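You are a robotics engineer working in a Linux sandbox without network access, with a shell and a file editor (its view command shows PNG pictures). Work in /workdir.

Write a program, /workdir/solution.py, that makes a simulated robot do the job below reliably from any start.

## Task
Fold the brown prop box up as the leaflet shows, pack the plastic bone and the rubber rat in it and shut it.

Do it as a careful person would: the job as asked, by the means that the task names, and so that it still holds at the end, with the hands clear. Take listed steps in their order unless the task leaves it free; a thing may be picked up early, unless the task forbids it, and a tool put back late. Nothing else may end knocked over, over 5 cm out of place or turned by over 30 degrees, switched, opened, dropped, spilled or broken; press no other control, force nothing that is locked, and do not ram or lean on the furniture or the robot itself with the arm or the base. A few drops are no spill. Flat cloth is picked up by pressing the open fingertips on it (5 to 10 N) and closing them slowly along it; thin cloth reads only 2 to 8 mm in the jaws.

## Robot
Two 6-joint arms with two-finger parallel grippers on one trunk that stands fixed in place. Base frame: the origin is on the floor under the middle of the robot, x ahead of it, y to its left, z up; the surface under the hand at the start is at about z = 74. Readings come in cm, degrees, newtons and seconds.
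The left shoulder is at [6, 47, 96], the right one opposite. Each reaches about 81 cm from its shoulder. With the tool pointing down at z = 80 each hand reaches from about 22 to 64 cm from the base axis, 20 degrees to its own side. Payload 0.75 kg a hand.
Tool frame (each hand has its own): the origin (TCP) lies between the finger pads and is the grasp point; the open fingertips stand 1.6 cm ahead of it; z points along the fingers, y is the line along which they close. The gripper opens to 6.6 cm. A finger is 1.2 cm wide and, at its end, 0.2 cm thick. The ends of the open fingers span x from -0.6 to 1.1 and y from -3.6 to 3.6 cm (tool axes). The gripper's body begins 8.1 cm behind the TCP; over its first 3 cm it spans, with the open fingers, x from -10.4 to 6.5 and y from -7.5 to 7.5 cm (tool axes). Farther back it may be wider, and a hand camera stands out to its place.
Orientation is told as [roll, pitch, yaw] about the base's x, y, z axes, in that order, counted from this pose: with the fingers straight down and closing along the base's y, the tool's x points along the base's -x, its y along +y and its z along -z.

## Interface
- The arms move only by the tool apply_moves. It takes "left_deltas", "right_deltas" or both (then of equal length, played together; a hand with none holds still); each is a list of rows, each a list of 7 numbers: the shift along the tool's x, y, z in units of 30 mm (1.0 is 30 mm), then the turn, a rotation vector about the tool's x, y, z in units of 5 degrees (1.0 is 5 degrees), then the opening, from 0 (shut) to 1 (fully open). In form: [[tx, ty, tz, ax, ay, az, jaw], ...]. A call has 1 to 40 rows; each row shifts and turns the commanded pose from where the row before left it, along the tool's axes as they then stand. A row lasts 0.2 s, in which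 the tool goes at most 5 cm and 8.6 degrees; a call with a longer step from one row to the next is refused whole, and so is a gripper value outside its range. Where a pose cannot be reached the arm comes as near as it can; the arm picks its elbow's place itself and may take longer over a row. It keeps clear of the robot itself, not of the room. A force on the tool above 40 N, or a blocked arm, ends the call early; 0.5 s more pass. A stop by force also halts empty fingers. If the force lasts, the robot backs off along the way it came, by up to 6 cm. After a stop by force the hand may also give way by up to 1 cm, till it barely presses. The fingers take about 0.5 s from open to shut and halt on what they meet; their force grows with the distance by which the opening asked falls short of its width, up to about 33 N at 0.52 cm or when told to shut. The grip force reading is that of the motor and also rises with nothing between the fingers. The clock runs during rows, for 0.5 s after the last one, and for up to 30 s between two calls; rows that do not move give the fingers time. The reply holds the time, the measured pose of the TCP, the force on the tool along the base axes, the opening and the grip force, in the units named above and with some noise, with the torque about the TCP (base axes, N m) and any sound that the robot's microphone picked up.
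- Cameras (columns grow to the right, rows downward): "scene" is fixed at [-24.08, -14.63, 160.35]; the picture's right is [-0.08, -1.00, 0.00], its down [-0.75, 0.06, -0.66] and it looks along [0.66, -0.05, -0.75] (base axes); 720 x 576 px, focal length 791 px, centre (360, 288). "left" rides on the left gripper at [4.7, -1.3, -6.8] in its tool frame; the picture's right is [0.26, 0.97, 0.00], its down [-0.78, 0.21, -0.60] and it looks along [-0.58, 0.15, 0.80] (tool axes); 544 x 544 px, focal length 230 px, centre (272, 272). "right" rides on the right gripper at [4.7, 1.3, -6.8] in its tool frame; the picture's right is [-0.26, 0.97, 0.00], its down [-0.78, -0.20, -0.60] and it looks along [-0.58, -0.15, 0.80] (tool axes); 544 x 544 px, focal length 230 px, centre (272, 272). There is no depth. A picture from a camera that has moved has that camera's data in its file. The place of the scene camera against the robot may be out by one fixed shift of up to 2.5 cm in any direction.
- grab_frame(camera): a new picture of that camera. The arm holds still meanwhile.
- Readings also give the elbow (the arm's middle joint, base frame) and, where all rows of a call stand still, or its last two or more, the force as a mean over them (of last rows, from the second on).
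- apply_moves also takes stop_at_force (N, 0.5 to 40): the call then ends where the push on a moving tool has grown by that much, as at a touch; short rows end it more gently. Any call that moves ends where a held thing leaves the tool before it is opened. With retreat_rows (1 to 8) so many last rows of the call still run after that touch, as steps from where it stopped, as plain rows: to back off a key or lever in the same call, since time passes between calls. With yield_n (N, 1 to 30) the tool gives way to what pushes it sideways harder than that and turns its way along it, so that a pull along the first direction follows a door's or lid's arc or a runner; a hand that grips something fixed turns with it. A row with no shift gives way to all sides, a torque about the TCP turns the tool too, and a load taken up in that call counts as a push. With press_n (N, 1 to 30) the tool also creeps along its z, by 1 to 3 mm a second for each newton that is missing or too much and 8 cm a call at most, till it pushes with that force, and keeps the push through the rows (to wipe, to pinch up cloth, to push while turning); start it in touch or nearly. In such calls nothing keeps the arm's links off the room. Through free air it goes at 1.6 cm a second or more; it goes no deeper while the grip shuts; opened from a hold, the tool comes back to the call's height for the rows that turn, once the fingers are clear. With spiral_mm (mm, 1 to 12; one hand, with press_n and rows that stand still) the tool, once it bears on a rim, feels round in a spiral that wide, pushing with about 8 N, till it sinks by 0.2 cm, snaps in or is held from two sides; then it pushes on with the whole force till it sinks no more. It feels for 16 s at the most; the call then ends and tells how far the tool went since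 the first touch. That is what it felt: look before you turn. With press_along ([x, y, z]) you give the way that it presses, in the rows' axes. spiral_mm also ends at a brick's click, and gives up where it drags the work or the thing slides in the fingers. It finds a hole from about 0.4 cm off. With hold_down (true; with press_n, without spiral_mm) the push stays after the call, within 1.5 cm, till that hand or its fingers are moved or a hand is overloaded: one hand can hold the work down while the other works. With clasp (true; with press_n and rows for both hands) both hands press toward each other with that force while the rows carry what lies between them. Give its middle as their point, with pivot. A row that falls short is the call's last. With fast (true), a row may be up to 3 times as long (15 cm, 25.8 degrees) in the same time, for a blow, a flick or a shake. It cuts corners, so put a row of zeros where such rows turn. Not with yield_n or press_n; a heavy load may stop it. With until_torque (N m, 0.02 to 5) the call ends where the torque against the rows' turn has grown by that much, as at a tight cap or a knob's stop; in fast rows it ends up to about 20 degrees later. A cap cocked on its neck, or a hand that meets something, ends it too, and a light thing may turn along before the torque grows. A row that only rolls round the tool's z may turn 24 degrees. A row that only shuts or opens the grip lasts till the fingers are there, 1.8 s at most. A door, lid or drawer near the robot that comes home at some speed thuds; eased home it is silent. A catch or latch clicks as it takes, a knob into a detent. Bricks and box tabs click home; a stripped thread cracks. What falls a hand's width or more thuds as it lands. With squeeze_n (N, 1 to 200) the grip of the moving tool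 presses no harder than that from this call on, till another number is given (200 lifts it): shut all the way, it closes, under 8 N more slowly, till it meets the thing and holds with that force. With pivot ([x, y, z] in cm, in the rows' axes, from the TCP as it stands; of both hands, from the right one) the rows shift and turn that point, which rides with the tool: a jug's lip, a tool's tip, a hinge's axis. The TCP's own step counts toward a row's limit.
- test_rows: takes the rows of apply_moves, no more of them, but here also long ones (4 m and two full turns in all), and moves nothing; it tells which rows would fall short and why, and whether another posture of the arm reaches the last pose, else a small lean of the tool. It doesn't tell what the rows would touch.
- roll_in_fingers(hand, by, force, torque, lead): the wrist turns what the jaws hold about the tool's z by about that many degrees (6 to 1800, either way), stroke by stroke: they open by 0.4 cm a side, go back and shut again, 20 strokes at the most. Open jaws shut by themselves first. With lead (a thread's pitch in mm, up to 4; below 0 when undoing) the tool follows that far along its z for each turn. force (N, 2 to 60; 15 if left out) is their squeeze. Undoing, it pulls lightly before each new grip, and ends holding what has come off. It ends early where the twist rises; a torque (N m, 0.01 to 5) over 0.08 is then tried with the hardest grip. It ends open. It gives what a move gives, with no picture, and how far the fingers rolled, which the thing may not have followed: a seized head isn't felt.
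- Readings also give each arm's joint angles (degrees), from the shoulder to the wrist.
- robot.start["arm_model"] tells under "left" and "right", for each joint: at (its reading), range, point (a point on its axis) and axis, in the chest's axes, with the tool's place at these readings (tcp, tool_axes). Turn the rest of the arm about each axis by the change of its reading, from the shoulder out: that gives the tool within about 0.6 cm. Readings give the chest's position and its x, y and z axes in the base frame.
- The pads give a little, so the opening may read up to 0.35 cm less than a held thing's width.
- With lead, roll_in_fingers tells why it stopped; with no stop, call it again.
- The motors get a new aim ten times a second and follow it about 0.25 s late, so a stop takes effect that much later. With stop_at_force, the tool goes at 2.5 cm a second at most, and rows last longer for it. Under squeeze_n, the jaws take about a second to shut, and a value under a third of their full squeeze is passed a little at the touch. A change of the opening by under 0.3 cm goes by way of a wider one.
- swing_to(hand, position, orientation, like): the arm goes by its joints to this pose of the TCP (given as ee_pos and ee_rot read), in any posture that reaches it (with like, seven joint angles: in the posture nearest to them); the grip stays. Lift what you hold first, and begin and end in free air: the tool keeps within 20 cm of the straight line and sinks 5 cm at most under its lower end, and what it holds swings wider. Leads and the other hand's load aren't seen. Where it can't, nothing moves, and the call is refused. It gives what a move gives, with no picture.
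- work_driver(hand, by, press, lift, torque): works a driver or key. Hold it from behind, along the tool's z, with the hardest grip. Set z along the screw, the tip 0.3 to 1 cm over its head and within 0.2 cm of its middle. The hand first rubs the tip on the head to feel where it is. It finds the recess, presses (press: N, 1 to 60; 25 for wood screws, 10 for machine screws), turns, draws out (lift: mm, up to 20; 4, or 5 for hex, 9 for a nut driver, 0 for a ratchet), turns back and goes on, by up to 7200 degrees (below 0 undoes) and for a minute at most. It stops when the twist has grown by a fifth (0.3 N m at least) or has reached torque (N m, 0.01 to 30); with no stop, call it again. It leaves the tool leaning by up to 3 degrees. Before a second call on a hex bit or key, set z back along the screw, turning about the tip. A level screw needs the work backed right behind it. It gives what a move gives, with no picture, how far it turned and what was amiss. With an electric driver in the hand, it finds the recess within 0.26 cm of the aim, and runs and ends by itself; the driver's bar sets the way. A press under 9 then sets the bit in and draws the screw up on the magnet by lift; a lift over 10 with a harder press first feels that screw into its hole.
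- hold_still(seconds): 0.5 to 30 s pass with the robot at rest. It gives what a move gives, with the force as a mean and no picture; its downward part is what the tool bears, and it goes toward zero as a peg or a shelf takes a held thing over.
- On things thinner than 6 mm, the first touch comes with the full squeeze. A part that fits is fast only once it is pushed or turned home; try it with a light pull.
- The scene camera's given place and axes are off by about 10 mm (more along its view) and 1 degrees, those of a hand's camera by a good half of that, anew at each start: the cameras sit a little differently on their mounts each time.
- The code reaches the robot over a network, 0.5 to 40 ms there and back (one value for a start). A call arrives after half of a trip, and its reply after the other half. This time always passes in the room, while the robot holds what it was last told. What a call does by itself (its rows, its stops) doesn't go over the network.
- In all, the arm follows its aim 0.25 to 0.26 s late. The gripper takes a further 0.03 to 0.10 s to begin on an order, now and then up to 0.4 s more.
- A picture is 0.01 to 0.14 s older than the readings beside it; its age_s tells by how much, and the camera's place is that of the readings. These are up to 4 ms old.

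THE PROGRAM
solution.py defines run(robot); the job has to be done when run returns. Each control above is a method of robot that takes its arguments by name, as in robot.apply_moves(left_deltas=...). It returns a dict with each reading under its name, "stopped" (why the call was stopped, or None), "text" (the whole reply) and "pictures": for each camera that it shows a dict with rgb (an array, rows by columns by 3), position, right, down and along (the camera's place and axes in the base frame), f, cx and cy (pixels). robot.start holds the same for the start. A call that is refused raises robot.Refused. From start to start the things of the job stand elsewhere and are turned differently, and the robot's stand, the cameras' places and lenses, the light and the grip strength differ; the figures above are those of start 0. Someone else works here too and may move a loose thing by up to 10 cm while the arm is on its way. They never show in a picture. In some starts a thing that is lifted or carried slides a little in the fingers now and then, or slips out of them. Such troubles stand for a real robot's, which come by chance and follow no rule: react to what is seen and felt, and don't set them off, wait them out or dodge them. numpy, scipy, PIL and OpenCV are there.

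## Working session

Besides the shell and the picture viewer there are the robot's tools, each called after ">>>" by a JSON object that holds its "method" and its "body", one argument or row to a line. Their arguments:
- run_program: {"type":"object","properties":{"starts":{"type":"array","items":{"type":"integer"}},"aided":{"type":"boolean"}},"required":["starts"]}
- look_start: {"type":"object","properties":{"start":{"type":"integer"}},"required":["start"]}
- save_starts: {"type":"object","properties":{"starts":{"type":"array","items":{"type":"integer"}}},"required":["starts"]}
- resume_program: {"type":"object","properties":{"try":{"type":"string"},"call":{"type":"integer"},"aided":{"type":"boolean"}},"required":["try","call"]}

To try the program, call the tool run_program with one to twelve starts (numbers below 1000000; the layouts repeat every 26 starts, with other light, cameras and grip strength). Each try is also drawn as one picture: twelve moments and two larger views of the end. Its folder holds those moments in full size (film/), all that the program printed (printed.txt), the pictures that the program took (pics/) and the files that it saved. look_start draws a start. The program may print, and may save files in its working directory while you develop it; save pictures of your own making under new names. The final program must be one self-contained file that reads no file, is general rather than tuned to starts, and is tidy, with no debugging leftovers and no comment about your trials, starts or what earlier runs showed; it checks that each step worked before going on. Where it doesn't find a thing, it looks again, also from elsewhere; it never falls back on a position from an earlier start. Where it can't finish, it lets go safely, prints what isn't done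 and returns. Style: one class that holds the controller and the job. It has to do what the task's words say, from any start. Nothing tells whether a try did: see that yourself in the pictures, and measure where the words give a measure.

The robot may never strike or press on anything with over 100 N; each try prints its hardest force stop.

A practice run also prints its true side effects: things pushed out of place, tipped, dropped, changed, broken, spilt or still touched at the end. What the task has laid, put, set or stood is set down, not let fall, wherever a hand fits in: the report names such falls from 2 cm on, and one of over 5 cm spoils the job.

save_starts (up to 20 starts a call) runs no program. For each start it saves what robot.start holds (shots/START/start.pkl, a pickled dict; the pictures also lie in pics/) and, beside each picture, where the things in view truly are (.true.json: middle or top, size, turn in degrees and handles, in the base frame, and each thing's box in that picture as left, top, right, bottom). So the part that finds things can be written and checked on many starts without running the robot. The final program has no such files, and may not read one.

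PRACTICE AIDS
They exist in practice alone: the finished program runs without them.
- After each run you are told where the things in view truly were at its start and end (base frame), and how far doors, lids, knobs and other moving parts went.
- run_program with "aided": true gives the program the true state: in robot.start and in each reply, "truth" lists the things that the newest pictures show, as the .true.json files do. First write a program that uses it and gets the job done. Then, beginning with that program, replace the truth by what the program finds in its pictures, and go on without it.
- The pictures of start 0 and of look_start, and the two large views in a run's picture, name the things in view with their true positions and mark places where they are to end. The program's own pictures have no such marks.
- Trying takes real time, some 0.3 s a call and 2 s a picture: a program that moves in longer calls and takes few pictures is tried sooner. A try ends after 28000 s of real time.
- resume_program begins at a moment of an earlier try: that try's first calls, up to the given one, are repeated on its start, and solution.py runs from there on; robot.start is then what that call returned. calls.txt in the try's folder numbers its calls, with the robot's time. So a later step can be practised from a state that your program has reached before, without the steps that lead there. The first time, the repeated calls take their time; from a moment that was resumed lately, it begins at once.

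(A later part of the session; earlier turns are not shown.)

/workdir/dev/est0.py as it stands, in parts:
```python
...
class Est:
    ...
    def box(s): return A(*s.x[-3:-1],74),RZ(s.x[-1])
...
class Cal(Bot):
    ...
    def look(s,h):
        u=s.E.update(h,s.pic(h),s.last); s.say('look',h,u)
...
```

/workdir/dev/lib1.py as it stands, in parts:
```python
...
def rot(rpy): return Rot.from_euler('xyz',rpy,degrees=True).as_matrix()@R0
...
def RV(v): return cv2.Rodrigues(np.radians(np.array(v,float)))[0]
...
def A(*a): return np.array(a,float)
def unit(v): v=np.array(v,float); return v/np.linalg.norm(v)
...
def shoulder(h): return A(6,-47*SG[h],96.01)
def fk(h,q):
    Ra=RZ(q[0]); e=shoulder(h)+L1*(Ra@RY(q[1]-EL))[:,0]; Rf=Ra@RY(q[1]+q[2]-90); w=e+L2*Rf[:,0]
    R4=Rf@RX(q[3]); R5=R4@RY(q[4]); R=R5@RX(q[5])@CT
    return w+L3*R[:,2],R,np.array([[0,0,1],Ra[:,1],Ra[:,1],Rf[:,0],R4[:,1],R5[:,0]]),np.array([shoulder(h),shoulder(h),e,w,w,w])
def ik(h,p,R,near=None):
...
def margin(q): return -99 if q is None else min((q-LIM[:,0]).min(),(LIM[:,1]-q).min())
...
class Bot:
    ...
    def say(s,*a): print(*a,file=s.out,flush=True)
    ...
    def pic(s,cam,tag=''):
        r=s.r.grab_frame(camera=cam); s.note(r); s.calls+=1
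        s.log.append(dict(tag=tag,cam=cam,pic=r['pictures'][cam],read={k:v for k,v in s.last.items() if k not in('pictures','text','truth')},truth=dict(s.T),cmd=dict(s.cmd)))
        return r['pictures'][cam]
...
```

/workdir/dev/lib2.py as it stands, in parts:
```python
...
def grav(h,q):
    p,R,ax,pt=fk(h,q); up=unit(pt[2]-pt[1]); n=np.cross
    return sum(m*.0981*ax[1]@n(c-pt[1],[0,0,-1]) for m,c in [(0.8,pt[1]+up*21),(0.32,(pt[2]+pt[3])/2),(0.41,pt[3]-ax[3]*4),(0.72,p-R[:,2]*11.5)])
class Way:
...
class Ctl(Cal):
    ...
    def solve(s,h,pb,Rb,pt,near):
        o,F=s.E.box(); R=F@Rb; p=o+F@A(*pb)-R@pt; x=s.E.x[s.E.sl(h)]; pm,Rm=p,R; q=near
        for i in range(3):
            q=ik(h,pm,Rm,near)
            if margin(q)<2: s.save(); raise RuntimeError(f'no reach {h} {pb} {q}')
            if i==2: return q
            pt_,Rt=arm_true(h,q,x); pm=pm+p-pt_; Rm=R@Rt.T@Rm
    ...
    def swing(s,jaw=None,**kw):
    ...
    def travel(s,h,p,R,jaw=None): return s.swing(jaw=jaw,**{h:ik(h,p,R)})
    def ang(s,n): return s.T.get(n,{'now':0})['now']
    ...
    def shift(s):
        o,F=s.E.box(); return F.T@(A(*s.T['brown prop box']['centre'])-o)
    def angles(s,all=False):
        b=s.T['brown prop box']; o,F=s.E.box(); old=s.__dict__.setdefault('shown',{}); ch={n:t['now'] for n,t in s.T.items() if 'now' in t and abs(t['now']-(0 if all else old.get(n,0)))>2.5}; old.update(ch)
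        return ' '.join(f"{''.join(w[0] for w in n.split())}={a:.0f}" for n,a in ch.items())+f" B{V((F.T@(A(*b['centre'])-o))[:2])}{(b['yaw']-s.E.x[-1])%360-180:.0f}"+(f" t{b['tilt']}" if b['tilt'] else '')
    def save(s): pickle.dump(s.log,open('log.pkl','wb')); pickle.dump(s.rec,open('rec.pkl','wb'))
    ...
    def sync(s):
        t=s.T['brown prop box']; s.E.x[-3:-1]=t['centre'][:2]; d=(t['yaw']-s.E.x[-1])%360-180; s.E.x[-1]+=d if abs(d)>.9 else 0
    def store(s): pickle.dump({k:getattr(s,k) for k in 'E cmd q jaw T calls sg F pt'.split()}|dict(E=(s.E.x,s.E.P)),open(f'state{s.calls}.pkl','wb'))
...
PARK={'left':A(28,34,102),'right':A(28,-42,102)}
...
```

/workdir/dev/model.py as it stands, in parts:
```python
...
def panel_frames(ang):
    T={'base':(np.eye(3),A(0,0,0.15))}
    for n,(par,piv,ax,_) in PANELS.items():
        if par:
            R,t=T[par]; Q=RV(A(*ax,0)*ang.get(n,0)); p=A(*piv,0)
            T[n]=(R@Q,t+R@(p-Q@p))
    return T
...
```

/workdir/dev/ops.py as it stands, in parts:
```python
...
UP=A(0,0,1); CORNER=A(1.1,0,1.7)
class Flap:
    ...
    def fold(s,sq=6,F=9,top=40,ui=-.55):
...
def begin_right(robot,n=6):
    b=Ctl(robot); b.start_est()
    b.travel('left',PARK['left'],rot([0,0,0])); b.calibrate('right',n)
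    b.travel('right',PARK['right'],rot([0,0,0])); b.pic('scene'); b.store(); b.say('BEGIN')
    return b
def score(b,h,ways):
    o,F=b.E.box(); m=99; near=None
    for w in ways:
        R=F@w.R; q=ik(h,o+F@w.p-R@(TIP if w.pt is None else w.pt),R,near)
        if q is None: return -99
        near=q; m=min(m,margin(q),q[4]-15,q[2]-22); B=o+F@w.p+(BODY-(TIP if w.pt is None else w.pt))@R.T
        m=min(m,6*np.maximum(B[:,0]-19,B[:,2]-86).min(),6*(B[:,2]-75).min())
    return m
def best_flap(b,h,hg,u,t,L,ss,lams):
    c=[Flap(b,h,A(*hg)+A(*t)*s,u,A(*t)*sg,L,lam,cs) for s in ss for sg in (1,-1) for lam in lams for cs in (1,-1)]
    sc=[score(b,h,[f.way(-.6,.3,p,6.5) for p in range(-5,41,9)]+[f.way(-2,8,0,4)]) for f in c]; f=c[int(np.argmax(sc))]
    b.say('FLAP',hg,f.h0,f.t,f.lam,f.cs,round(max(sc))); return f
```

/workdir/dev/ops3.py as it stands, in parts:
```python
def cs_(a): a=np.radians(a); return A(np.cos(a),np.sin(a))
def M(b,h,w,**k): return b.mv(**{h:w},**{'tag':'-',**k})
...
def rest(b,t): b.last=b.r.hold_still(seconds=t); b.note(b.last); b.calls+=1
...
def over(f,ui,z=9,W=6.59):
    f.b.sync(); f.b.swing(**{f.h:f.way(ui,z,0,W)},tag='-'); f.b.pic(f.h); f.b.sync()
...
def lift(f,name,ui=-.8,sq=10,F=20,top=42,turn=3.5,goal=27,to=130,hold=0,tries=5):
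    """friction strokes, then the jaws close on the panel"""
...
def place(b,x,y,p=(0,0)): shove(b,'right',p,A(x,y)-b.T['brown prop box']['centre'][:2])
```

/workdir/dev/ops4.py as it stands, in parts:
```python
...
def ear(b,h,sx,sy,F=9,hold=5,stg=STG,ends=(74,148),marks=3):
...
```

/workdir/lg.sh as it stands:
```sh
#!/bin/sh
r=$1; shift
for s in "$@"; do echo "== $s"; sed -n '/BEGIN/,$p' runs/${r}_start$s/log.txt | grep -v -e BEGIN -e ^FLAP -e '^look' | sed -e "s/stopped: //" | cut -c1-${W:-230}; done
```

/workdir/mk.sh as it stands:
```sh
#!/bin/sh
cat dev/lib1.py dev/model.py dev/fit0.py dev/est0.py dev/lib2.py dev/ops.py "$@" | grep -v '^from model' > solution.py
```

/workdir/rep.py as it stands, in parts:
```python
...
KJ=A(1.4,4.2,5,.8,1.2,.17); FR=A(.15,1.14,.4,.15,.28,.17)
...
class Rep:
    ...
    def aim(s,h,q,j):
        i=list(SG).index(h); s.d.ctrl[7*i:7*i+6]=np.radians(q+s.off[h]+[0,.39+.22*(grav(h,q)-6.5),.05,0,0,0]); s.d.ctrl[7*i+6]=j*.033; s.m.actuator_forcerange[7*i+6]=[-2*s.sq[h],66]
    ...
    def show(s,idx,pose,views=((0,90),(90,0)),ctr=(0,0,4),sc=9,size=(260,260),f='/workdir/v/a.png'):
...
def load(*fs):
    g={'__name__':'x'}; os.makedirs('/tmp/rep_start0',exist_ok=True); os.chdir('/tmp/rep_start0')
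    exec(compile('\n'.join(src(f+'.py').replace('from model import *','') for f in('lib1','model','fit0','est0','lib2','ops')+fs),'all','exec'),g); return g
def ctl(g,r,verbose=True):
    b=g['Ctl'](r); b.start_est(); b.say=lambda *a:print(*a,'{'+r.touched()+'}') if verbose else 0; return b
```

```bash
cd /workdir && cat > dev/e17.py <<'E'
def run(robot):
    b=Ctl(robot); b.load('/workdir/runs/020_start15/state107.pkl'); b.say('BEGIN'); b.cap=41
    try:
        place(b,41,-24)
        for sx,sy in((1,-1),(-1,-1),(-1,1),(1,1)): ear(b,'right',sx,sy)
    except RuntimeError as e: b.say(e)
    b.travel('right',PARK['right'],rot([0,0,0])); b.pic('scene'); b.store(); b.save()
E
./mk.sh dev/ops3.py dev/ops4.py dev/e17.py
```

```text
(no output)
```

>>> {"method": "resume_program", "body": {
  "try": "020_start15",
  "call": 107,
  "aided": true
}}

```text
start 15: the program ran to its end; ended at 522 s after 66 calls; force stops 0; side effects: none; picture: runs/022_start15/film.png
truly, at the start (base frame, cm): brown prop box middle [40.5, -20.6, 74.1], turned 171.0 degrees; plastic bone middle [35.2, 7.5, 75.2], turned -18.0 degrees; brown prop box inside top [40.4, -20.7, 74.3], turned 171.0 degrees; rubber rat middle [54.8, 8.9, 75.3], turned -136.0 degrees; brown prop box right side middle [30.0, -18.8, 74.1], turned to 0.0 degrees (shut 90.0, open 0.0); brown prop box right front ear middle [31.8, -7.7, 74.1], turned to -0.0 degrees (shut 90.0, open 0.0); brown prop box front wall middle [42.3, -9.6, 74.1], turned to -0.0 degrees (shut 90.0, open 0.0); brown prop box wall top middle [42.7, -6.8, 74.1], turned to -0.0 degrees (shut 90.0, open 0.0); brown prop box right back ear middle [28.2, -29.8, 74.1], turned to 0.0 degrees (shut 90.0, open 0.0);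 brown prop box inner wall middle [43.2, -4.1, 74.1], turned to 0.0 degrees (shut 90.0, open 0.0); brown prop box back wall middle [38.6, -31.5, 74.1], turned to -0.0 degrees (shut 90.0, open 0.0); brown prop box left side middle [50.9, -22.3, 74.1], turned to 0.0 degrees (shut 90.0, open 0.0); brown prop box left front ear middle [52.8, -11.2, 74.1], turned to -0.0 degrees (shut 90.0, open 0.0); brown prop box left back ear middle [49.1, -33.2, 74.1], turned to 0.0 degrees (shut 90.0, open 0.0); brown prop box right lid wing middle [27.4, -40.8, 74.1], turned to 0.0 degrees (shut 90.0, open 0.0); brown prop box lid middle [36.9, -42.0, 74.1], turned to 0.0 degrees (shut 90.0, open 0.0)
truly, at the end (base frame, cm): brown prop box middle [36.3, -21.9, 74.1], turned 162.0 degrees; plastic bone middle [35.2, 7.5, 75.2], turned -18.0 degrees; brown prop box inside top [36.3, -22.1, 74.3], turned 162.0 degrees; rubber rat middle [54.8, 8.9, 75.3], turned -136.0 degrees; brown prop box lid middle [29.5, -42.6, 74.1], turned to -0.0 degrees (shut 90.0, open 0.0); brown prop box right back ear middle [27.9, -28.6, 77.0], turned to 77.3 degrees (shut 90.0, open 0.0); brown prop box right lid wing middle [20.3, -39.9, 74.2], turned to 0.2 degrees (shut 90.0, open 0.0); brown prop box left back ear middle [39.1, -32.2, 76.9], turned to 78.3 degrees (shut 90.0, open 0.0); brown prop box lid flap middle [26.4, -52.2, 74.2], turned to 0.1 degrees (shut 90.0, open 0.0); brown prop box back wall middle [32.9, -32.5, 74.1], turned to -0.0 degrees (shut 90.0, open 0.0); brown prop box left lid wing middle [38.6, -45.9, 74.2], turned to 0.2 degrees (shut 90.0, open 0.0); brown prop box right side middle [28.2, -19.3, 76.6], turned to 79.7 degrees (shut 90.0, open 0.0); brown prop box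 left side middle [44.4, -24.6, 76.6], turned to 82.0 degrees (shut 90.0, open 0.0); brown prop box right front ear middle [33.7, -11.6, 77.1], turned to 77.8 degrees (shut 90.0, open 0.0); brown prop box left front ear middle [44.5, -15.3, 77.0], turned to 79.0 degrees (shut 90.0, open 0.0); brown prop box front wall middle [39.8, -11.4, 74.2], turned to 0.0 degrees (shut 90.0, open 0.0)
truly, parts that move: brown prop box right side turns from 90 (shut) to 0 (open) degrees: 0 at the start, 0 to 91.4 on the way, 79.7 at the end; brown prop box right front ear turns from 90 (shut) to 0 (open) degrees: -0 at the start, -6.4 to 137.1 on the way, 77.8 at the end; brown prop box front wall turns from 90 (shut) to 0 (open) degrees: -0 at the start, -0 to 0.9 on the way, 0 at the end; brown prop box wall top turns from 90 (shut) to 0 (open) degrees: -0 at the start, -0.1 to 0.5 on the way, 0.4 at the end; brown prop box right back ear turns from 90 (shut) to 0 (open) degrees: 0 at the start, -6.8 to 140 on the way, 77.3 at the end; brown prop box inner wall turns from 90 (shut) to 0 (open) degrees: 0 at the start, -0.1 to 0 on the way, -0 at the end; brown prop box back wall turns from 90 (shut) to 0 (open) degrees: -0 at the start, -0.2 to 0.2 on the way, -0 at the end; brown prop box left side turns from 90 (shut) to 0 (open) degrees: 0 at the start, 0 to 91.3 on the way, 82 at the end
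```

```bash
cd /workdir && W=330 ./lg.sh 022 15 | grep -v OUT | head -30
```

```text
== 15
#111 shove (0.0,0.0,0.0) (4.1,-4.2,0.0) 14 rs=86 rfe=-6 rbe=-7 ls=84 lfe=-3 lbe=-3 B(3.0,-2.9)-2
#126 ear left back ear 10 | -3 18:16/89g0(0.1,0.0)-1 46:29/89g0(-0.9,0.9)-4 74:61/89g0(-0.5,0.7)-4 | 29 69:63/89g0(-0.1,0.2)0 108:99/85g0(0.3,0.7)0 148:136/83g4(0.4,0.9)-1 -> 79.2 ls=82 lbe=79 B(0.0,0.0)0
#141 ear right back ear 10 | -7 20:18/90g0(-0.1,0.0)0 47:45/90g0(-0.2,-0.1)0 74:71/89g0(-0.3,0.0)1 | 35 68:63/87g0(0.1,0.0)0 108:100/84g0(0.0,0.3)0 148:140/81g0(-0.7,1.2)7 -> 78.1 rbe=78 B(0.0,0.0)0
  !155 r (-5.8,4.2,0.5) e(-0.8,-3.1,-1.5) F(-2,-2,1) w0.7 stopped in row 1 (right): the held thing left the tool
#156 ear right front ear 10 | -5 22:15/90g0(0.2,0.0)-1 48:41/91g0(0.0,-0.4)-3 74:62/90g0(0.0,-1.1)-3 | 31 70:65/89g0(0.0,-0.5)0 109:96/85g0(-0.4,-1.1)1 148:126/83g13(-1.1,-1.5)0 -> 78.4 rs=80 rfe=78 B(-1.4,-1.0)3
#171 ear left front ear 10 | -3 18:12/89g0(0.2,-0.2)2 46:38/91g0(0.3,-0.5)4 74:68/90g0(0.4,-0.7)5 | 33 71:68/89g0(-0.1,-0.1)0 110:102/86g0(0.1,-0.7)1 148:130/84g0(0.2,-0.7)1 -> 79.0 ls=82 lfe=79 B(0.0,0.0)0
#172  r (-1.7,-21.5,25.6) e(0.0,-0.1,-0.5) F(9,7,2) w6.6 |  B(0.0,0.0)0 
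```

```bash
cd /workdir && cat > dev/ops5.py <<'E'
_ang=Ctl.ang
Ctl.ang=lambda s,n:_ang(s,'wall top')+_ang(s,'inner wall') if n=='roll' else _ang(s,n)
def curl(b,fold2=True):
    f=best_flap(b,'right',(0,13.9),(0,1),(1,0),4.92,(0,),(0,6)); over(f,-1)
    if not lift(f,'roll',ui=-1.1,sq=9,F=18,hold=5,goal=24): return False
    if fold2: fold(f,'roll',max(-4.3,4.9*cs_(b.ang('roll'))[0]-5.9),[(85,5,12),(100,25,12),(120,36,14),(140,36,14),(153,32,14)],F=12,hold=5,marks=3)
def holder(b,h,p,tilts=(25,35,45),az0=None):
    o,Fb=b.E.box(); p=A(*p); v=Fb.T@unit([*(o+Fb@p-shoulder(h))[:2],0]) if az0 is None else A(*cs_(az0),0); c=[]
    for tilt in tilts:
        for fl in(1,-1):
            R=aim(v*np.sin(np.radians(tilt))-UP*np.cos(np.radians(tilt)),fl*np.cross(UP,v))
            W=lambda z,F=(0,0,0),n=None,d=(0,0,0),R=R:Way(p+UP*z+d,R,F=F,jaw=0,pt=A(.25+.6*np.sign(-R[2,0]),0,1.68),n=n)
            c.append((min(12,score(b,h,[W(9),W(0)]))-tilt*.05,W))
    return max(c,key=lambda x:x[0])[1]
def hold(b,h,W,F):
    b.swing(**{h:W(11)},tag='-'); M(b,h,W(1.2)); M(b,h,[W(.2,(0,0,-3),3),W(.2,(0,0,-F),4)],tag='hold')
def unhold(b,h,W): M(b,h,[W(.2,n=4),W(1.5,n=3),W(11)])
def roll(b,k=.9,FH=22,ph=55,X0=0):
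    b.sync(); W=holder(b,'right',(0,-3,0),(30,)); hold(b,'right',W,FH); b.sync(); h='left'; t0=b.ang('roll')
    def mk(fl,lam):
        def way(y,z,phi,w=6.59,cmd=None,F=(0,0),n=None):
            c=A(0,-cs_(phi)[0],cs_(phi)[1]); up=A(0,cs_(phi)[1],cs_(phi)[0]); up=up*cs_(lam)[0]-A(cs_(lam)[1],0,0)
            return Way(A(X0,y,z)+c*w/2,aim(-up,c*fl),F=(0,*F),jaw=np.clip((w if cmd is None else cmd)/6.59,0,1),pt=A(.25,0,1.65),n=n)
        return way
    sc,w=max([(min(12,score(b,h,[w(21,5,ph),w(15,.3,ph),w(8.8,3,ph),w(8.8,2,0,1),w(8.8,9,0,3)]))-lam*.1,w) for fl in(1,-1) for lam in(0,8,16) for w in[mk(fl,lam)]],key=lambda x:x[0])
    def on(f,a,**kw):
        p=A(8.67,.15)+a*cs_(f)+.15*cs_(f-90); Mo=k*min(f,14+.4*(f-14)); return w(p[0],max(p[1],.25),ph,F=Mo/a*cs_(f+90)+[-2*(f<30),0],**kw)
    b.swing(left=w(21,9,ph),tag=f'roll {sc:.0f}'); b.pic(h); b.sync()
    M(b,h,[w(21,5,ph),w(16.5,1,ph)]); M(b,h,[w(15.5,.2,ph,F=(0,-3),n=3),w(14,.2,ph,F=(-1,-3),n=3),w(13.4,.25,ph,F=(-3,0),n=3)],tag='plough')
    for fs in((10,20,30),(45,60),(75,85,92)): M(b,h,[on(f,np.interp(f,[0,30,90],[4.6,4,3.6]),n=2) for f in fs],tag=f'f{fs[-1]}')
    d=b.shift(); out=[]
    def vee(t,z,l,sq=0):
        T=panel_frames({'front wall':90,'wall top':t/2,'inner wall':t/2})['inner wall']; q=(T[0]@[0,14.24+l,-.15]+T[1])[1:]-[8.82,z]
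        phi=max(0,np.degrees(np.arctan2(q[1],-q[0]))); ww=min(6.59,np.hypot(*q) if phi>0 else -q[0])
        return w(8.82+d[1],z,phi,ww,ww-sq,F=(-k*44/3.6*np.interp(t,[100,180],[1,.6]),0),n=2)
    M(b,h,[vee(t,3.4,3.2) for t in(t0-5,t0+10,100,110)],squeeze_n=33,tag='vee110')
    M(b,h,[vee(t,np.interp(t,[110,150],[3.4,2.2]),3.2) for t in(120,130,140,150)],tag='vee150')
    M(b,h,[vee(t,2.2,3.2,s) for t,s in((160,.1),(170,.2),(180,.5),(180,1),(180,1))],tag='vee180')
    rest(b,3)
    M(b,h,[w(8.82+d[1],2.2,0,1,0,n=3),w(9.6+d[1],2.2,0,3,n=4),w(9.6+d[1],9,0,3)],tag='open'); b.swing(left=w(14,14,20,3),tag='-'); unhold(b,'right',W); b.say(b.angles(True))
E
cat > r2.py <<'E'
from rep import *; import time
g=load('ops3','ops4','ops5'); pose=(41,-22,-5)
r=Rep(pose,{'side':81,'ear':78},err=1); b=ctl(g,r); b.cap=40
g['curl'](b)
pose=(40,-8,0)
r=Rep(pose,{'side':81,'ear':78,'wall top':40,'inner wall':40},err=1); b=ctl(g,r); b.cap=40
g['roll'](b)
r.show([5,6,7,8,9,10,11],pose,views=((0,0),(0,90)),ctr=(0,8,5),sc=10,size=(200,220))
E
python3 r2.py 2>&1 | cut -c1-400 | head -30
```

```text
FLAP (0, 13.9) [ 0.  13.9  0. ] [-1. -0.  0.] 0 -1 12 {}
  !4 r (0.1,15.9,0.2) e(0.1,-0.2,0.1) F(-6,-9,7) w6.6 F stop row 7 {rF-1/fw:7 rF1/t:5}
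lift roll [-0 w-0.2,-1.7 9 d-0.9F(0,2,25)g0k0.3] [9 w-0.3,-1.6 54 d-0.7F(0,3,26)g2k0.4] [19 w-0.9,-1.5 59 d-0.8F(0,2,27)g3k0.8] [21 w-0.9,-1.5 62 d-0.7F(-1,2,27)g4k1.0] [23 w-0.9,-1.5 65 d-0.7F(0,3,29)g4] {rF-1/fw:19 rF1/t:18 rF1/iw:20 rF-1/wt:24 rF-1/rfe:6 rF-1/iw:6}
#3 hold r (0.2,-3.2,0.3) e(0.2,-0.2,0.1) F(-12,-12,37) w0.0 | ls=81 rs=86 lfe=78 rfe=78 lbe=78 rbe=76 wt=40 iw=40 B(0.0,0.0)-0  {rB2/rbe:16 rF1/b:7 rF-1/b:6}
#4 roll 9 l (0.0,19.1,11.7) e(0.0,0.0,0.0) F(-16,10,11) w6.6 | rbe=79 B(0.0,0.0)-0  {rB2/rbe:11 rF1/b:9 rF-1/b:8}
#7 plough l (-0.2,11.3,3.0) e(-0.2,-0.2,0.0) F(-15,14,14) w6.6 | fw=5 B(0.0,0.0)-0  {rB2/rbe:6 rF1/b:9 rF-1/b:8 lF1/t:16 lF1/wt:2}
#8 f30 l (0.1,10.3,4.9) e(0.1,0.0,0.2) F(1,3,-15) w6.6 | fw=31 B(0.0,0.0)-0  {lF1/wt:3 rB2/rbe:6 rF1/b:10 rF-1/b:9 lF1/fw:4}
#9 f60 l (0.2,8.8,6.3) e(0.2,0.0,0.3) F(1,7,-14) w6.7 | lfe=82 rfe=86 fw=60 B(0.1,-0.1)-0  {lF1/fw:8 rB2/rbe:6 rF1/b:10 rF-1/b:9 rfe/fw:1}
#10 f92 l (0.2,6.8,6.8) e(0.2,0.0,0.4) F(-16,27,16) w6.6 | lfe=93 rfe=90 fw=89 B(0.1,-0.1)-1  {lF1/fw:13 rB2/rbe:6 rF1/b:11 rF-1/b:10 lfe/wt:1 rfe/wt:1}
#11 vee110 l (0.4,7.1,4.3) e(0.4,0.3,0.4) F(-1,0,7) w4.0 | ls=84 lfe=89 fw=84 wt=54 iw=53 B(0.1,-0.2)-1 F stop row 11 {lF1/fw:13 rB2/rbe:6 rF1/b:11 rF-1/b:10 lfe/wt:2 rfe/wt:1 lF-1/iw:4 lfe/iw:5 lfe/fw:2}
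#12 vee150 l (0.4,7.2,4.2) e(0.4,-0.2,1.9) F(-6,7,7) w3.8 | iw=56 B(0.1,-0.2)-1 F stop row 2 {lF1/fw:9 lF-1/iw:5 rB2/rbe:6 rF1/b:10 rF-1/b:9 lfe/fw:2 lfe/iw:5}
#13 vee180 l (0.4,7.6,4.1) e(0.4,-0.6,1.9) F(2,-2,7) w2.5 | ls=87 wt=64 iw=64 B(0.1,-0.2)-1 F stop row 1 {lF1/fw:14 lF-1/iw:10 rB2/rbe:6 rF1/b:10 rF-1/b:9 lfe/fw:2 lfe/iw:6 rfe/fw:1 lfe/wt:1 rfe/iw:1}
#15 open l (0.5,8.0,3.9) e(0.5,0.1,-5.1) F(-2,3,7) w1.3 | rs=88 fw=88 wt=73 iw=90 B(0.2,-0.3)-1 F stop row 1 {lF1/fw:36 lF-1/iw:31 rB2/rbe:4 rF1/b:11 rF-1/b:10 lfe/fw:3 lfe/iw:11 rfe/fw:3 rfe/iw:8 lfe/wt:6 rfe/wt:7}
ls=81 rs=81 lfe=80 rfe=80 lbe=78 rbe=78 fw=51 wt=41 iw=46 B(0.3,-0.1)-1 {lF1/fw:33 lF-1/iw:32 rB2/rbe:9 rF1/b:21 rF-1/b:20 lfe/fw:3 lfe/wt:5 lfe/iw:7 rfe/fw:3 rfe/wt:6 rfe/iw:5}
```

```bash
cd /workdir && cat > t15.py <<'E'
from rep import *; import glob
D=[]
for f in glob.glob('/workdir/runs/0[12]*/rec.pkl'):
    for r in pickle.load(open(f,'rb')):
        if r['qc'] is None or r['stop']: continue
        h=r['h']; q=r['qm']; p,R,ax,pt=fk(h,q); J=np.hstack([np.cross(ax,(p-pt)/100),ax])
        tau=KJ*(r['qc']-q+[0,.39+.22*(grav(h,q)-6.5),.05,0,0,0])
        D.append((np.linalg.norm(pt[3]-pt[0]),J,tau,np.r_[r['F'],r['T']],r['sg'],np.linalg.norm(r['Fd'])))
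print(len(D))
for lo,hi in((20,40),(40,48),(48,52),(52,55),(55,57),(57,61)):
    d=[x for x in D if lo<x[0]<hi]; out=f'{lo}-{hi} n{len(d)}'
    if not d: continue
    W=np.array([x[3][:3] for x in d])
    for lam in(0,.02,.03,.05,.07):
        P=np.array([-np.linalg.solve(x[1].T@x[1]+lam**2*np.eye(6),x[1].T@x[2])[:3] for x in d]); k=(P*W).sum()/(P*P).sum()
        out+=f' | {lam} k{k:.2f} e{np.sqrt(((W-k*P)**2).sum(1).mean()):.1f}'
    fr=[np.linalg.norm(x[3][:3]) for x in d if x[5]==0]
    print(out,' freemax',np.percentile(fr,[50,90,100]).round())
E
python3 t15.py
```

```text
2686
20-40 n1085 | 0 k0.01 e15.2 | 0.02 k0.02 e15.1 | 0.03 k0.02 e15.1 | 0.05 k0.02 e15.1 | 0.07 k0.02 e15.1  freemax [11. 15. 25.]
40-48 n758 | 0 k0.25 e13.5 | 0.02 k0.26 e13.5 | 0.03 k0.26 e13.4 | 0.05 k0.27 e13.4 | 0.07 k0.29 e13.3  freemax [10. 17. 22.]
48-52 n390 | 0 k0.59 e9.6 | 0.02 k0.60 e9.5 | 0.03 k0.61 e9.5 | 0.05 k0.65 e9.4 | 0.07 k0.71 e9.3  freemax [15. 22. 28.]
52-55 n335 | 0 k0.52 e10.0 | 0.02 k0.54 e9.9 | 0.03 k0.56 e9.9 | 0.05 k0.61 e9.7 | 0.07 k0.68 e9.5  freemax [20. 23. 32.]
55-57 n72 | 0 k0.49 e14.1 | 0.02 k0.51 e14.1 | 0.03 k0.54 e14.0 | 0.05 k0.62 e13.8 | 0.07 k0.72 e13.7  freemax [24. 29. 32.]
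57-61 n46 | 0 k0.19 e25.9 | 0.02 k0.22 e25.7 | 0.03 k0.26 e25.5 | 0.05 k0.39 e25.1 | 0.07 k0.56 e24.8  freemax [30. 36. 37.]
```

```bash
cd /workdir && cat > dev/e18.py <<'E'
def run(robot):
    b=begin_right(robot,3)
    place(b,38,-13); b.travel('right',PARK['right'],rot([0,0,0])); b.pic('scene'); b.sync(); b.E.P[-3:,:]=0; b.E.P[:,-3:]=0; b.E.P[-3:,-3:]=np.diag([.05,.05,.3])**2
    h='left'; o,F=b.E.box(); rng=np.random.default_rng(3); k=0
    while k<9:
        R=RV(rng.uniform(0,50)*unit([*rng.normal(size=2),0]))@rot([0,0,rng.uniform(-150,60)]); look=R@A(-.35,0,.93)
        if look[2]>-.7: continue
        hgt=rng.uniform(8,13); p=o+F@A(rng.uniform(-8,4),rng.uniform(4,14),0)-look/abs(look[2])*hgt*.7; p[2]=74+hgt; q=ik(h,p,R)
        if margin(q)<8 or q[4]<20 or abs(q[3])>90 or q[2]<52 or p[0]<27 or fk(h,q)[3][3][0]>38: continue
        b.travel(h,p,R,jaw=1); b.look(h); k+=1
    b.travel('left',PARK['left'],rot([0,0,0])); b.store(); b.save()
E
./mk.sh dev/ops3.py dev/e18.py
```

```text
(no output)
```

>>> {"method": "run_program", "body": {
  "starts": [15],
  "aided": true
}}

```text
start 15: the program ran to its end; ended at 46 s after 34 calls; force stops 9, the hardest at 53 N; side effects: none; picture: runs/023_start15/film.png
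truly, at the start (base frame, cm): brown prop box middle [40.5, -20.6, 74.1], turned 171.0 degrees; plastic bone middle [35.2, 7.5, 75.2], turned -18.0 degrees; brown prop box inside top [40.4, -20.7, 74.3], turned 171.0 degrees; rubber rat middle [54.8, 8.9, 75.3], turned -136.0 degrees; brown prop box right side middle [30.0, -18.8, 74.1], turned to 0.0 degrees (shut 90.0, open 0.0); brown prop box right front ear middle [31.8, -7.7, 74.1], turned to -0.0 degrees (shut 90.0, open 0.0); brown prop box front wall middle [42.3, -9.6, 74.1], turned to -0.0 degrees (shut 90.0, open 0.0); brown prop box wall top middle [42.7, -6.8, 74.1], turned to -0.0 degrees (shut 90.0, open 0.0); brown prop box right back ear middle [28.2, -29.8, 74.1], turned to 0.0 degrees (shut 90.0, open 0.0); brown prop box inner wall middle [43.2, -4.1, 74.1], turned to 0.0 degrees (shut 90.0, open 0.0); brown prop box back wall middle [38.6, -31.5, 74.1], turned to -0.0 degrees (shut 90.0, open 0.0); brown prop box left side middle [50.9, -22.3, 74.1], turned to 0.0 degrees (shut 90.0, open 0.0); brown prop box left front ear middle [52.8, -11.2, 74.1], turned to -0.0 degrees (shut 90.0, open 0.0); brown prop box left back ear middle [49.1, -33.2, 74.1], turned to 0.0 degrees (shut 90.0, open 0.0); brown prop box right lid wing middle [27.4, -40.8, 74.1], turned to 0.0 degrees (shut 90.0, open 0.0); brown prop box lid middle [36.9, -42.0, 74.1], turned to 0.0 degrees (shut 90.0, open 0.0)
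truly, at the end (base frame, cm): brown prop box middle [38.6, -13.3, 74.1], turned 173.0 degrees; plastic bone middle [35.1, 8.2, 75.2], turned -12.0 degrees; brown prop box inside top [38.6, -13.5, 74.3], turned 173.0 degrees; rubber rat middle [54.8, 8.9, 75.3], turned -136.0 degrees; brown prop box lid flap middle [34.7, -45.0, 74.2], turned to 0.0 degrees (shut 90.0, open 0.0); brown prop box right lid wing middle [26.4, -34.0, 74.2], turned to 0.0 degrees (shut 90.0, open 0.0); brown prop box lid middle [35.9, -34.9, 74.1], turned to 0.0 degrees (shut 90.0, open 0.0); brown prop box left lid wing middle [45.4, -36.4, 74.2], turned to 0.0 degrees (shut 90.0, open 0.0); brown prop box right back ear middle [26.7, -23.0, 74.2], turned to 0.2 degrees (shut 90.0, open 0.0); brown prop box back wall middle [37.3, -24.4, 74.1], turned to -0.0 degrees (shut 90.0, open 0.0); brown prop box left back ear middle [47.8, -25.6, 74.2], turned to 0.1 degrees (shut 90.0, open 0.0); brown prop box right side middle [28.1, -12.0, 74.2], turned to 0.2 degrees (shut 90.0, open 0.0); brown prop box inner wall middle [40.7, 3.2, 74.2], turned to 0.0 degrees (shut 90.0, open 0.0); brown prop box left side middle [49.2, -14.6, 74.2], turned to 0.1 degrees (shut 90.0, open 0.0)
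truly, parts that move: brown prop box right side turns from 90 (shut) to 0 (open) degrees: 0 at the start, 0 to 0.2 on the way, 0.2 at the end; brown prop box right front ear turns from 90 (shut) to 0 (open) degrees: -0 at the start, -0 to 0.2 on the way, 0.2 at the end; brown prop box front wall turns from 90 (shut) to 0 (open) degrees: -0 at the start, -0 to -0 on the way, 0 at the end; brown prop box wall top turns from 90 (shut) to 0 (open) degrees: -0 at the start, -0 to -0 on the way, 0 at the end; brown prop box right back ear turns from 90 (shut) to 0 (open) degrees: 0 at the start, 0 to 0.2 on the way, 0.2 at the end; brown prop box inner wall turns from 90 (shut) to 0 (open) degrees: 0 at the start, 0 to 0 on the way, 0 at the end; brown prop box back wall turns from 90 (shut) to 0 (open) degrees: -0 at the start, -0 to -0 on the way, -0 at the end; brown prop box left side turns from 90 (shut) to 0 (open) degrees: 0 at the start, 0 to 0.1 on the way, 0.1 at the end
```

```bash
cd /workdir && grep -e shove -e 'look left' runs/023_start15/log.txt | cut -c1-150; ls runs/023_start15/*.pkl runs/022_start15/*.pkl; tail -2 runs/022_start15/calls.txt; cat dev/e14.py
```

```text
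#13 shove (0.0,0.0,0.0) (-3.7,7.1,0.0) 14  B(-3.0,6.9)2
look left None
look left None
look left None
look left None
look left (np.int64(90), array([ 0.11, -0.45, -0.55, -0.27, -0.53,  0.44]))
look left (np.int64(100), array([-0.24,  0.06,  0.04,  0.3 , -0.25, -0.53]))
look left (np.int64(144), array([-0.09,  0.4 , -0.7 , -1.15, -0.45,  0.61]))
look left (np.int64(168), array([ 0.33,  1.17, -0.55, -1.29,  0.41, -1.  ]))
look left (np.int64(178), array([ 0.4 ,  0.44,  0.11, -0.33,  0.46, -0.6 ]))
runs/022_start15/log.pkl
runs/022_start15/rec.pkl
runs/022_start15/state173.pkl
runs/023_start15/log.pkl
runs/023_start15/rec.pkl
runs/023_start15/state34.pkl
runs/023_start15/state9.pkl
172 522.1 s apply_moves
173 522.2 s grab_frame
def fold_over(f,name,ui,pts,F=16,sq=20,holds=(0,)):
    """inner tip stays at ui; outer tip goes through pts (u,z)"""
    b,h=f.b,f.h; mv=lambda w,**k:b.mv(**{h:w},**{'tag':'-',**k})
    def O(u,z,F=F,n=None,up=0):
        d=A(u-ui,z-.2); return f.way(ui,.2+up,np.degrees(np.arctan2(d[1],d[0])),np.linalg.norm(d),F=F,n=n)
    out=name
    for t in holds:
        b.sync(); mv([O(*pts[0],F=0,up=5.5)]); mv([O(*pts[0],F=0,up=1)]); mv([O(*pts[0],F=3,n=3),O(*pts[0],n=3)])
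        for p in pts[1:]: mv([O(*p,n=2),O(*p,n=1)],squeeze_n=sq); out+=f" {b.ang(name)}/{b.last[h+'_grip_force']:.0f}"
        for i in range(int(np.ceil(t/30))): b.last=b.r.hold_still(seconds=min(30,t-30*i)); b.note(b.last)
        out+=f' hold{t}:{b.ang(name)}/{b.last[h+"_grip_force"]:.0f}'
        mv([O(*p,n=2) for p in pts[::-1]]); out+=f' ->{b.ang(name)};\n   '; mv([O(*pts[0],F=0,up=6,n=5)])
    b.say(out,b.angles())
def run(robot):
    b=begin_right(robot); v=variant(); lam=8; h='right'
    f=best_flap(b,h,(0,-29.7),(0,-1),(1,0),3.95,(0,),(lam,))
    if raise_(f,'lid flap',sq=9,goal=36):
        if v==0: fold_over(f,'lid flap',-2.5,[(3.8,.8),(1.5,1.2),(.15,1.2)],holds=(0,5,10,20,40,80,160))
        else:
            fold_over(f,'lid flap',-2.5,[(3.8,.8),(1.5,1.2),(.15,1.6),(-.9,2.2)])
            fold_over(f,'lid flap',-4.2,[(2.3,1.),(.3,2.8),(-1.3,2.4),(-2.6,1.3),(-3.2,.6)],holds=(0,10,30))
    f.leave()
    if v==0:
        f=best_flap(b,h,(0,14.24),(0,1),(1,0),4.58,(0,),(lam,)); raise_(f,'inner wall',ui=-1.1); b.say(b.angles())
    else:
        f=best_flap(b,h,(7.7,-23.5),(1,0),(0,1),3.98,(0,),(lam,)); raise_(f,'left lid wing'); b.say(b.angles())
    f.leave(); b.travel('right',PARK['right'],rot([0,0,0])); b.pic('scene'); b.save()
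```

```bash
cd /workdir && grep -e stopped runs/023_start15/log.txt | cut -c1-170 | head -12
```

```text
#16  l (-10.9,38.5,25.8) e(-5.7,28.5,18.9) F(-5,0,2) w6.6 |  B(0.0,0.0)0 stopped in row 5 (left): F at 40 N 
#18  l (-11.0,37.3,25.9) e(-4.7,24.4,15.4) F(-2,-3,5) w6.6 |  B(0.0,0.0)0 stopped in row 3 (left): F at 47 N 
#20  l (-11.0,36.4,25.9) e(-1.9,21.2,14.9) F(-2,-3,5) w6.6 |  B(0.0,0.0)0 stopped in row 3 (left): F at 47 N 
#22  l (-10.8,35.0,26.0) e(-2.2,25.8,19.1) F(-2,-5,4) w6.6 |  B(0.0,0.0)0 stopped in row 3 (left): F at 46 N 
#24  l (-10.3,33.5,25.7) e(1.3,22.2,14.6) F(-4,-5,4) w6.6 |  B(0.0,0.0)0 stopped in row 3 (left): F at 53 N 
#26  l (-10.2,31.4,25.1) e(-2.5,24.1,13.7) F(2,-6,2) w6.6 |  B(0.0,0.0)0 stopped in row 3 (left): F at 40 N 
#28  l (-9.5,27.1,25.4) e(-5.9,21.9,17.9) F(5,-9,4) w6.6 |  B(0.0,0.0)-0 stopped in row 3 (left): F at 49 N 
#30  l (-9.5,27.4,25.1) e(-11.5,14.4,15.8) F(-3,0,-1) w6.6 |  B(0.0,0.0)0 stopped in row 4 (left): F at 45 N 
#32  l (-9.5,26.2,24.0) e(-3.1,9.6,17.6) F(12,-11,1) w6.6 |  B(0.0,0.0)-0 stopped in row 4 (left): F at 40 N 
```

View /workdir/runs/023_start15/film.png

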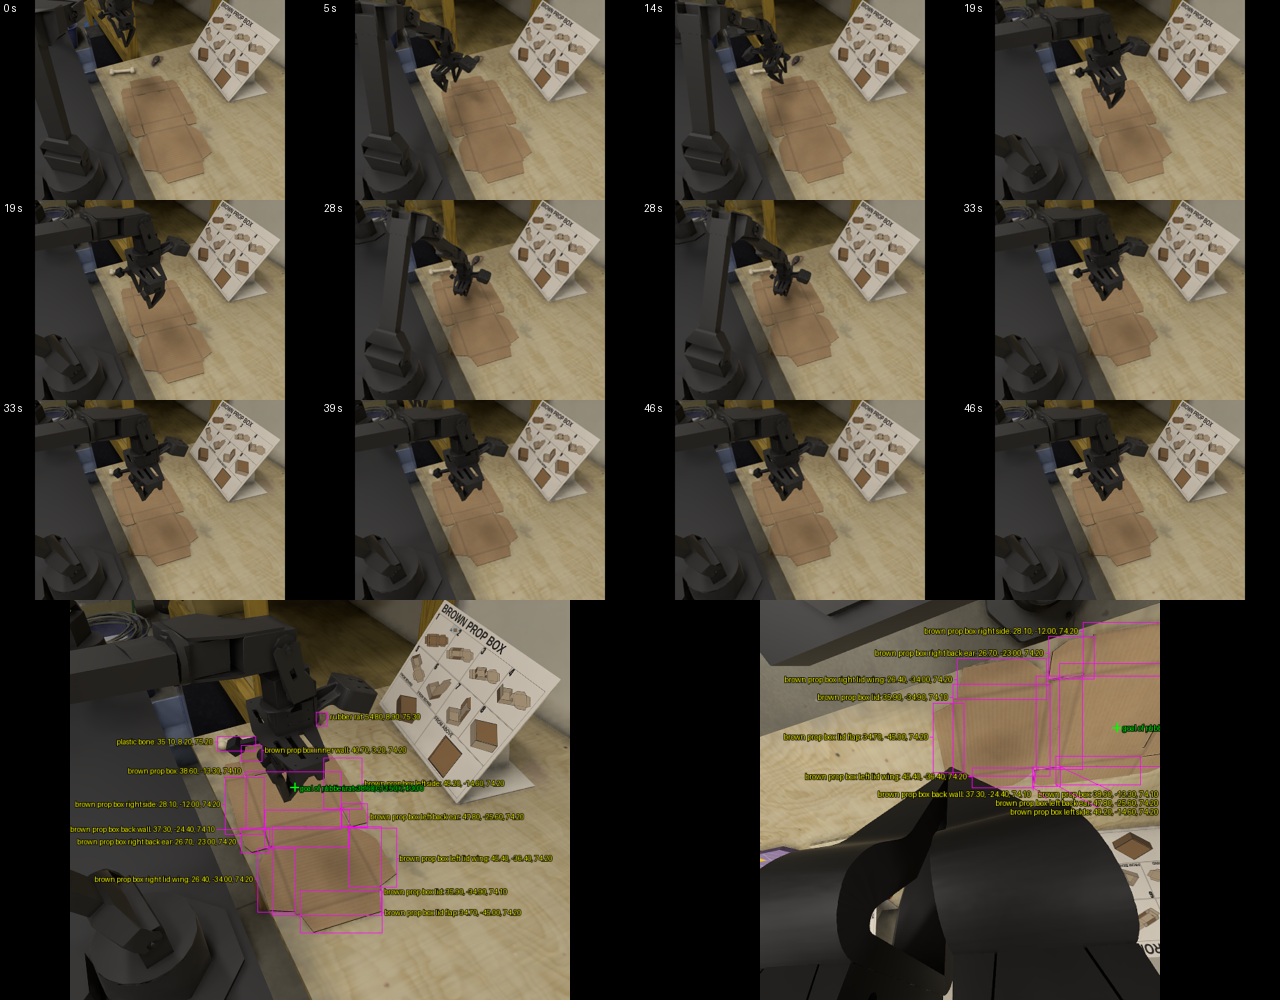

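View /workdir/v/maps.png

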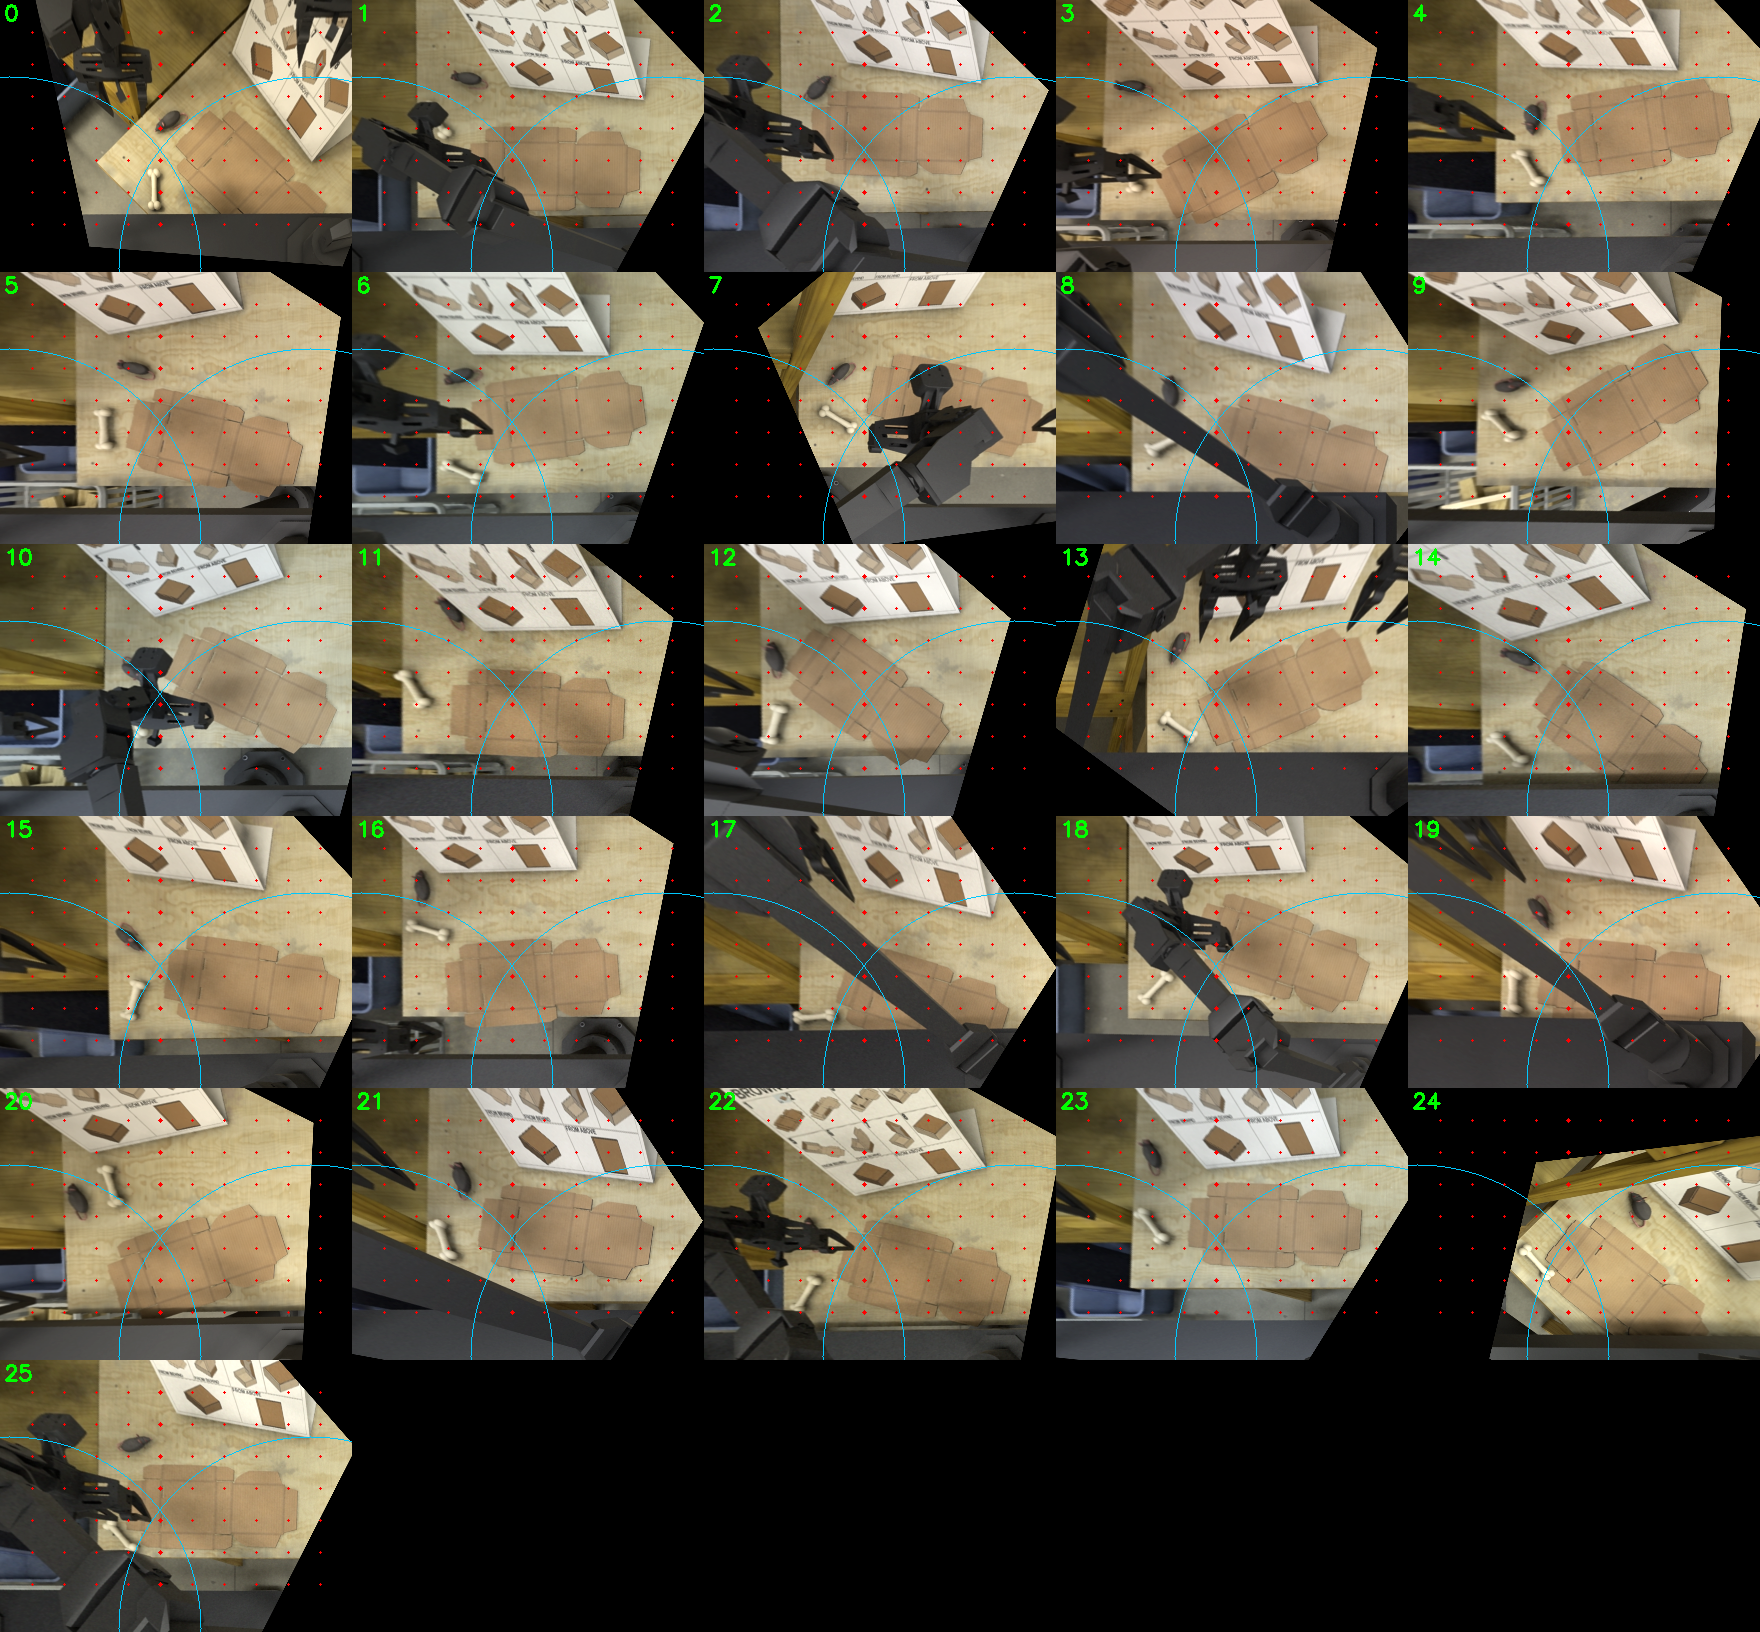

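```bash
cd /workdir && python3 -c "
import pickle,cv2,numpy as np
L=pickle.load(open('runs/023_start15/log.pkl','rb'))
ims=[]
for l in L:
    if l['cam']=='left': print(l['read']['left_ee_pos'],l['read']['left_ee_rot'],l['read']['left_joint angles'],l['read']['left_elbow']); ims.append(cv2.resize(l['pic']['rgb'],(360,360)))
sc=[l for l in L if l['cam']=='scene'][-1]['pic']['rgb']
cv2.imwrite('v/a.png',np.hstack([cv2.resize(sc,(450,360)),ims[0],ims[4],ims[8]])[...,::-1])
"
```

```text
[32.76, 26.22, 101.41] [-1.1, 0.4, -3.6] [37.2, -3.4, 0.0, 102.8, 1.2, 80.3, 33.3] [9.3, 44.48, 126.29]
[32.47, 25.12, 101.51] [-1.8, 0.9, 1.1] [38.4, -2.7, 0.0, 101.9, 2.0, 80.4, 39.1] [9.52, 44.2, 126.21]
[32.41, 24.22, 101.5] [-2.4, 0.7, 5.1] [39.5, -2.1, 0.0, 101.2, 2.3, 79.8, 44.2] [9.68, 43.9, 126.18]
[32.39, 22.91, 101.56] [-2.7, 0.8, 11.4] [41.1, -0.9, 0.0, 99.6, 2.3, 79.6, 52.2] [10.18, 43.38, 126.11]
[32.67, 21.4, 101.29] [-3.9, -0.6, 15.8] [43.0, 0.3, 0.0, 98.9, 1.6, 77.3, 58.5] [10.5, 42.82, 125.99]
[32.32, 19.64, 100.96] [-6.1, 2.0, 16.3] [43.6, 1.8, 0.0, 97.8, 4.9, 76.2, 59.0] [11.01, 42.3, 125.79]
[32.85, 15.7, 101.14] [-9.1, 3.9, 25.9] [46.2, 5.7, 0.0, 92.9, 6.8, 74.1, 71.0] [12.21, 40.61, 125.31]
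[32.76, 15.51, 101.07] [-10.5, 3.9, 23.7] [46.1, 5.2, 0.0, 93.8, 7.6, 72.6, 68.4] [11.98, 40.78, 125.29]
[32.59, 14.41, 100.24] [-10.5, 4.5, 20.4] [46.9, 7.2, 0.0, 92.8, 8.6, 72.2, 65.6] [12.59, 39.89, 125.0]
```

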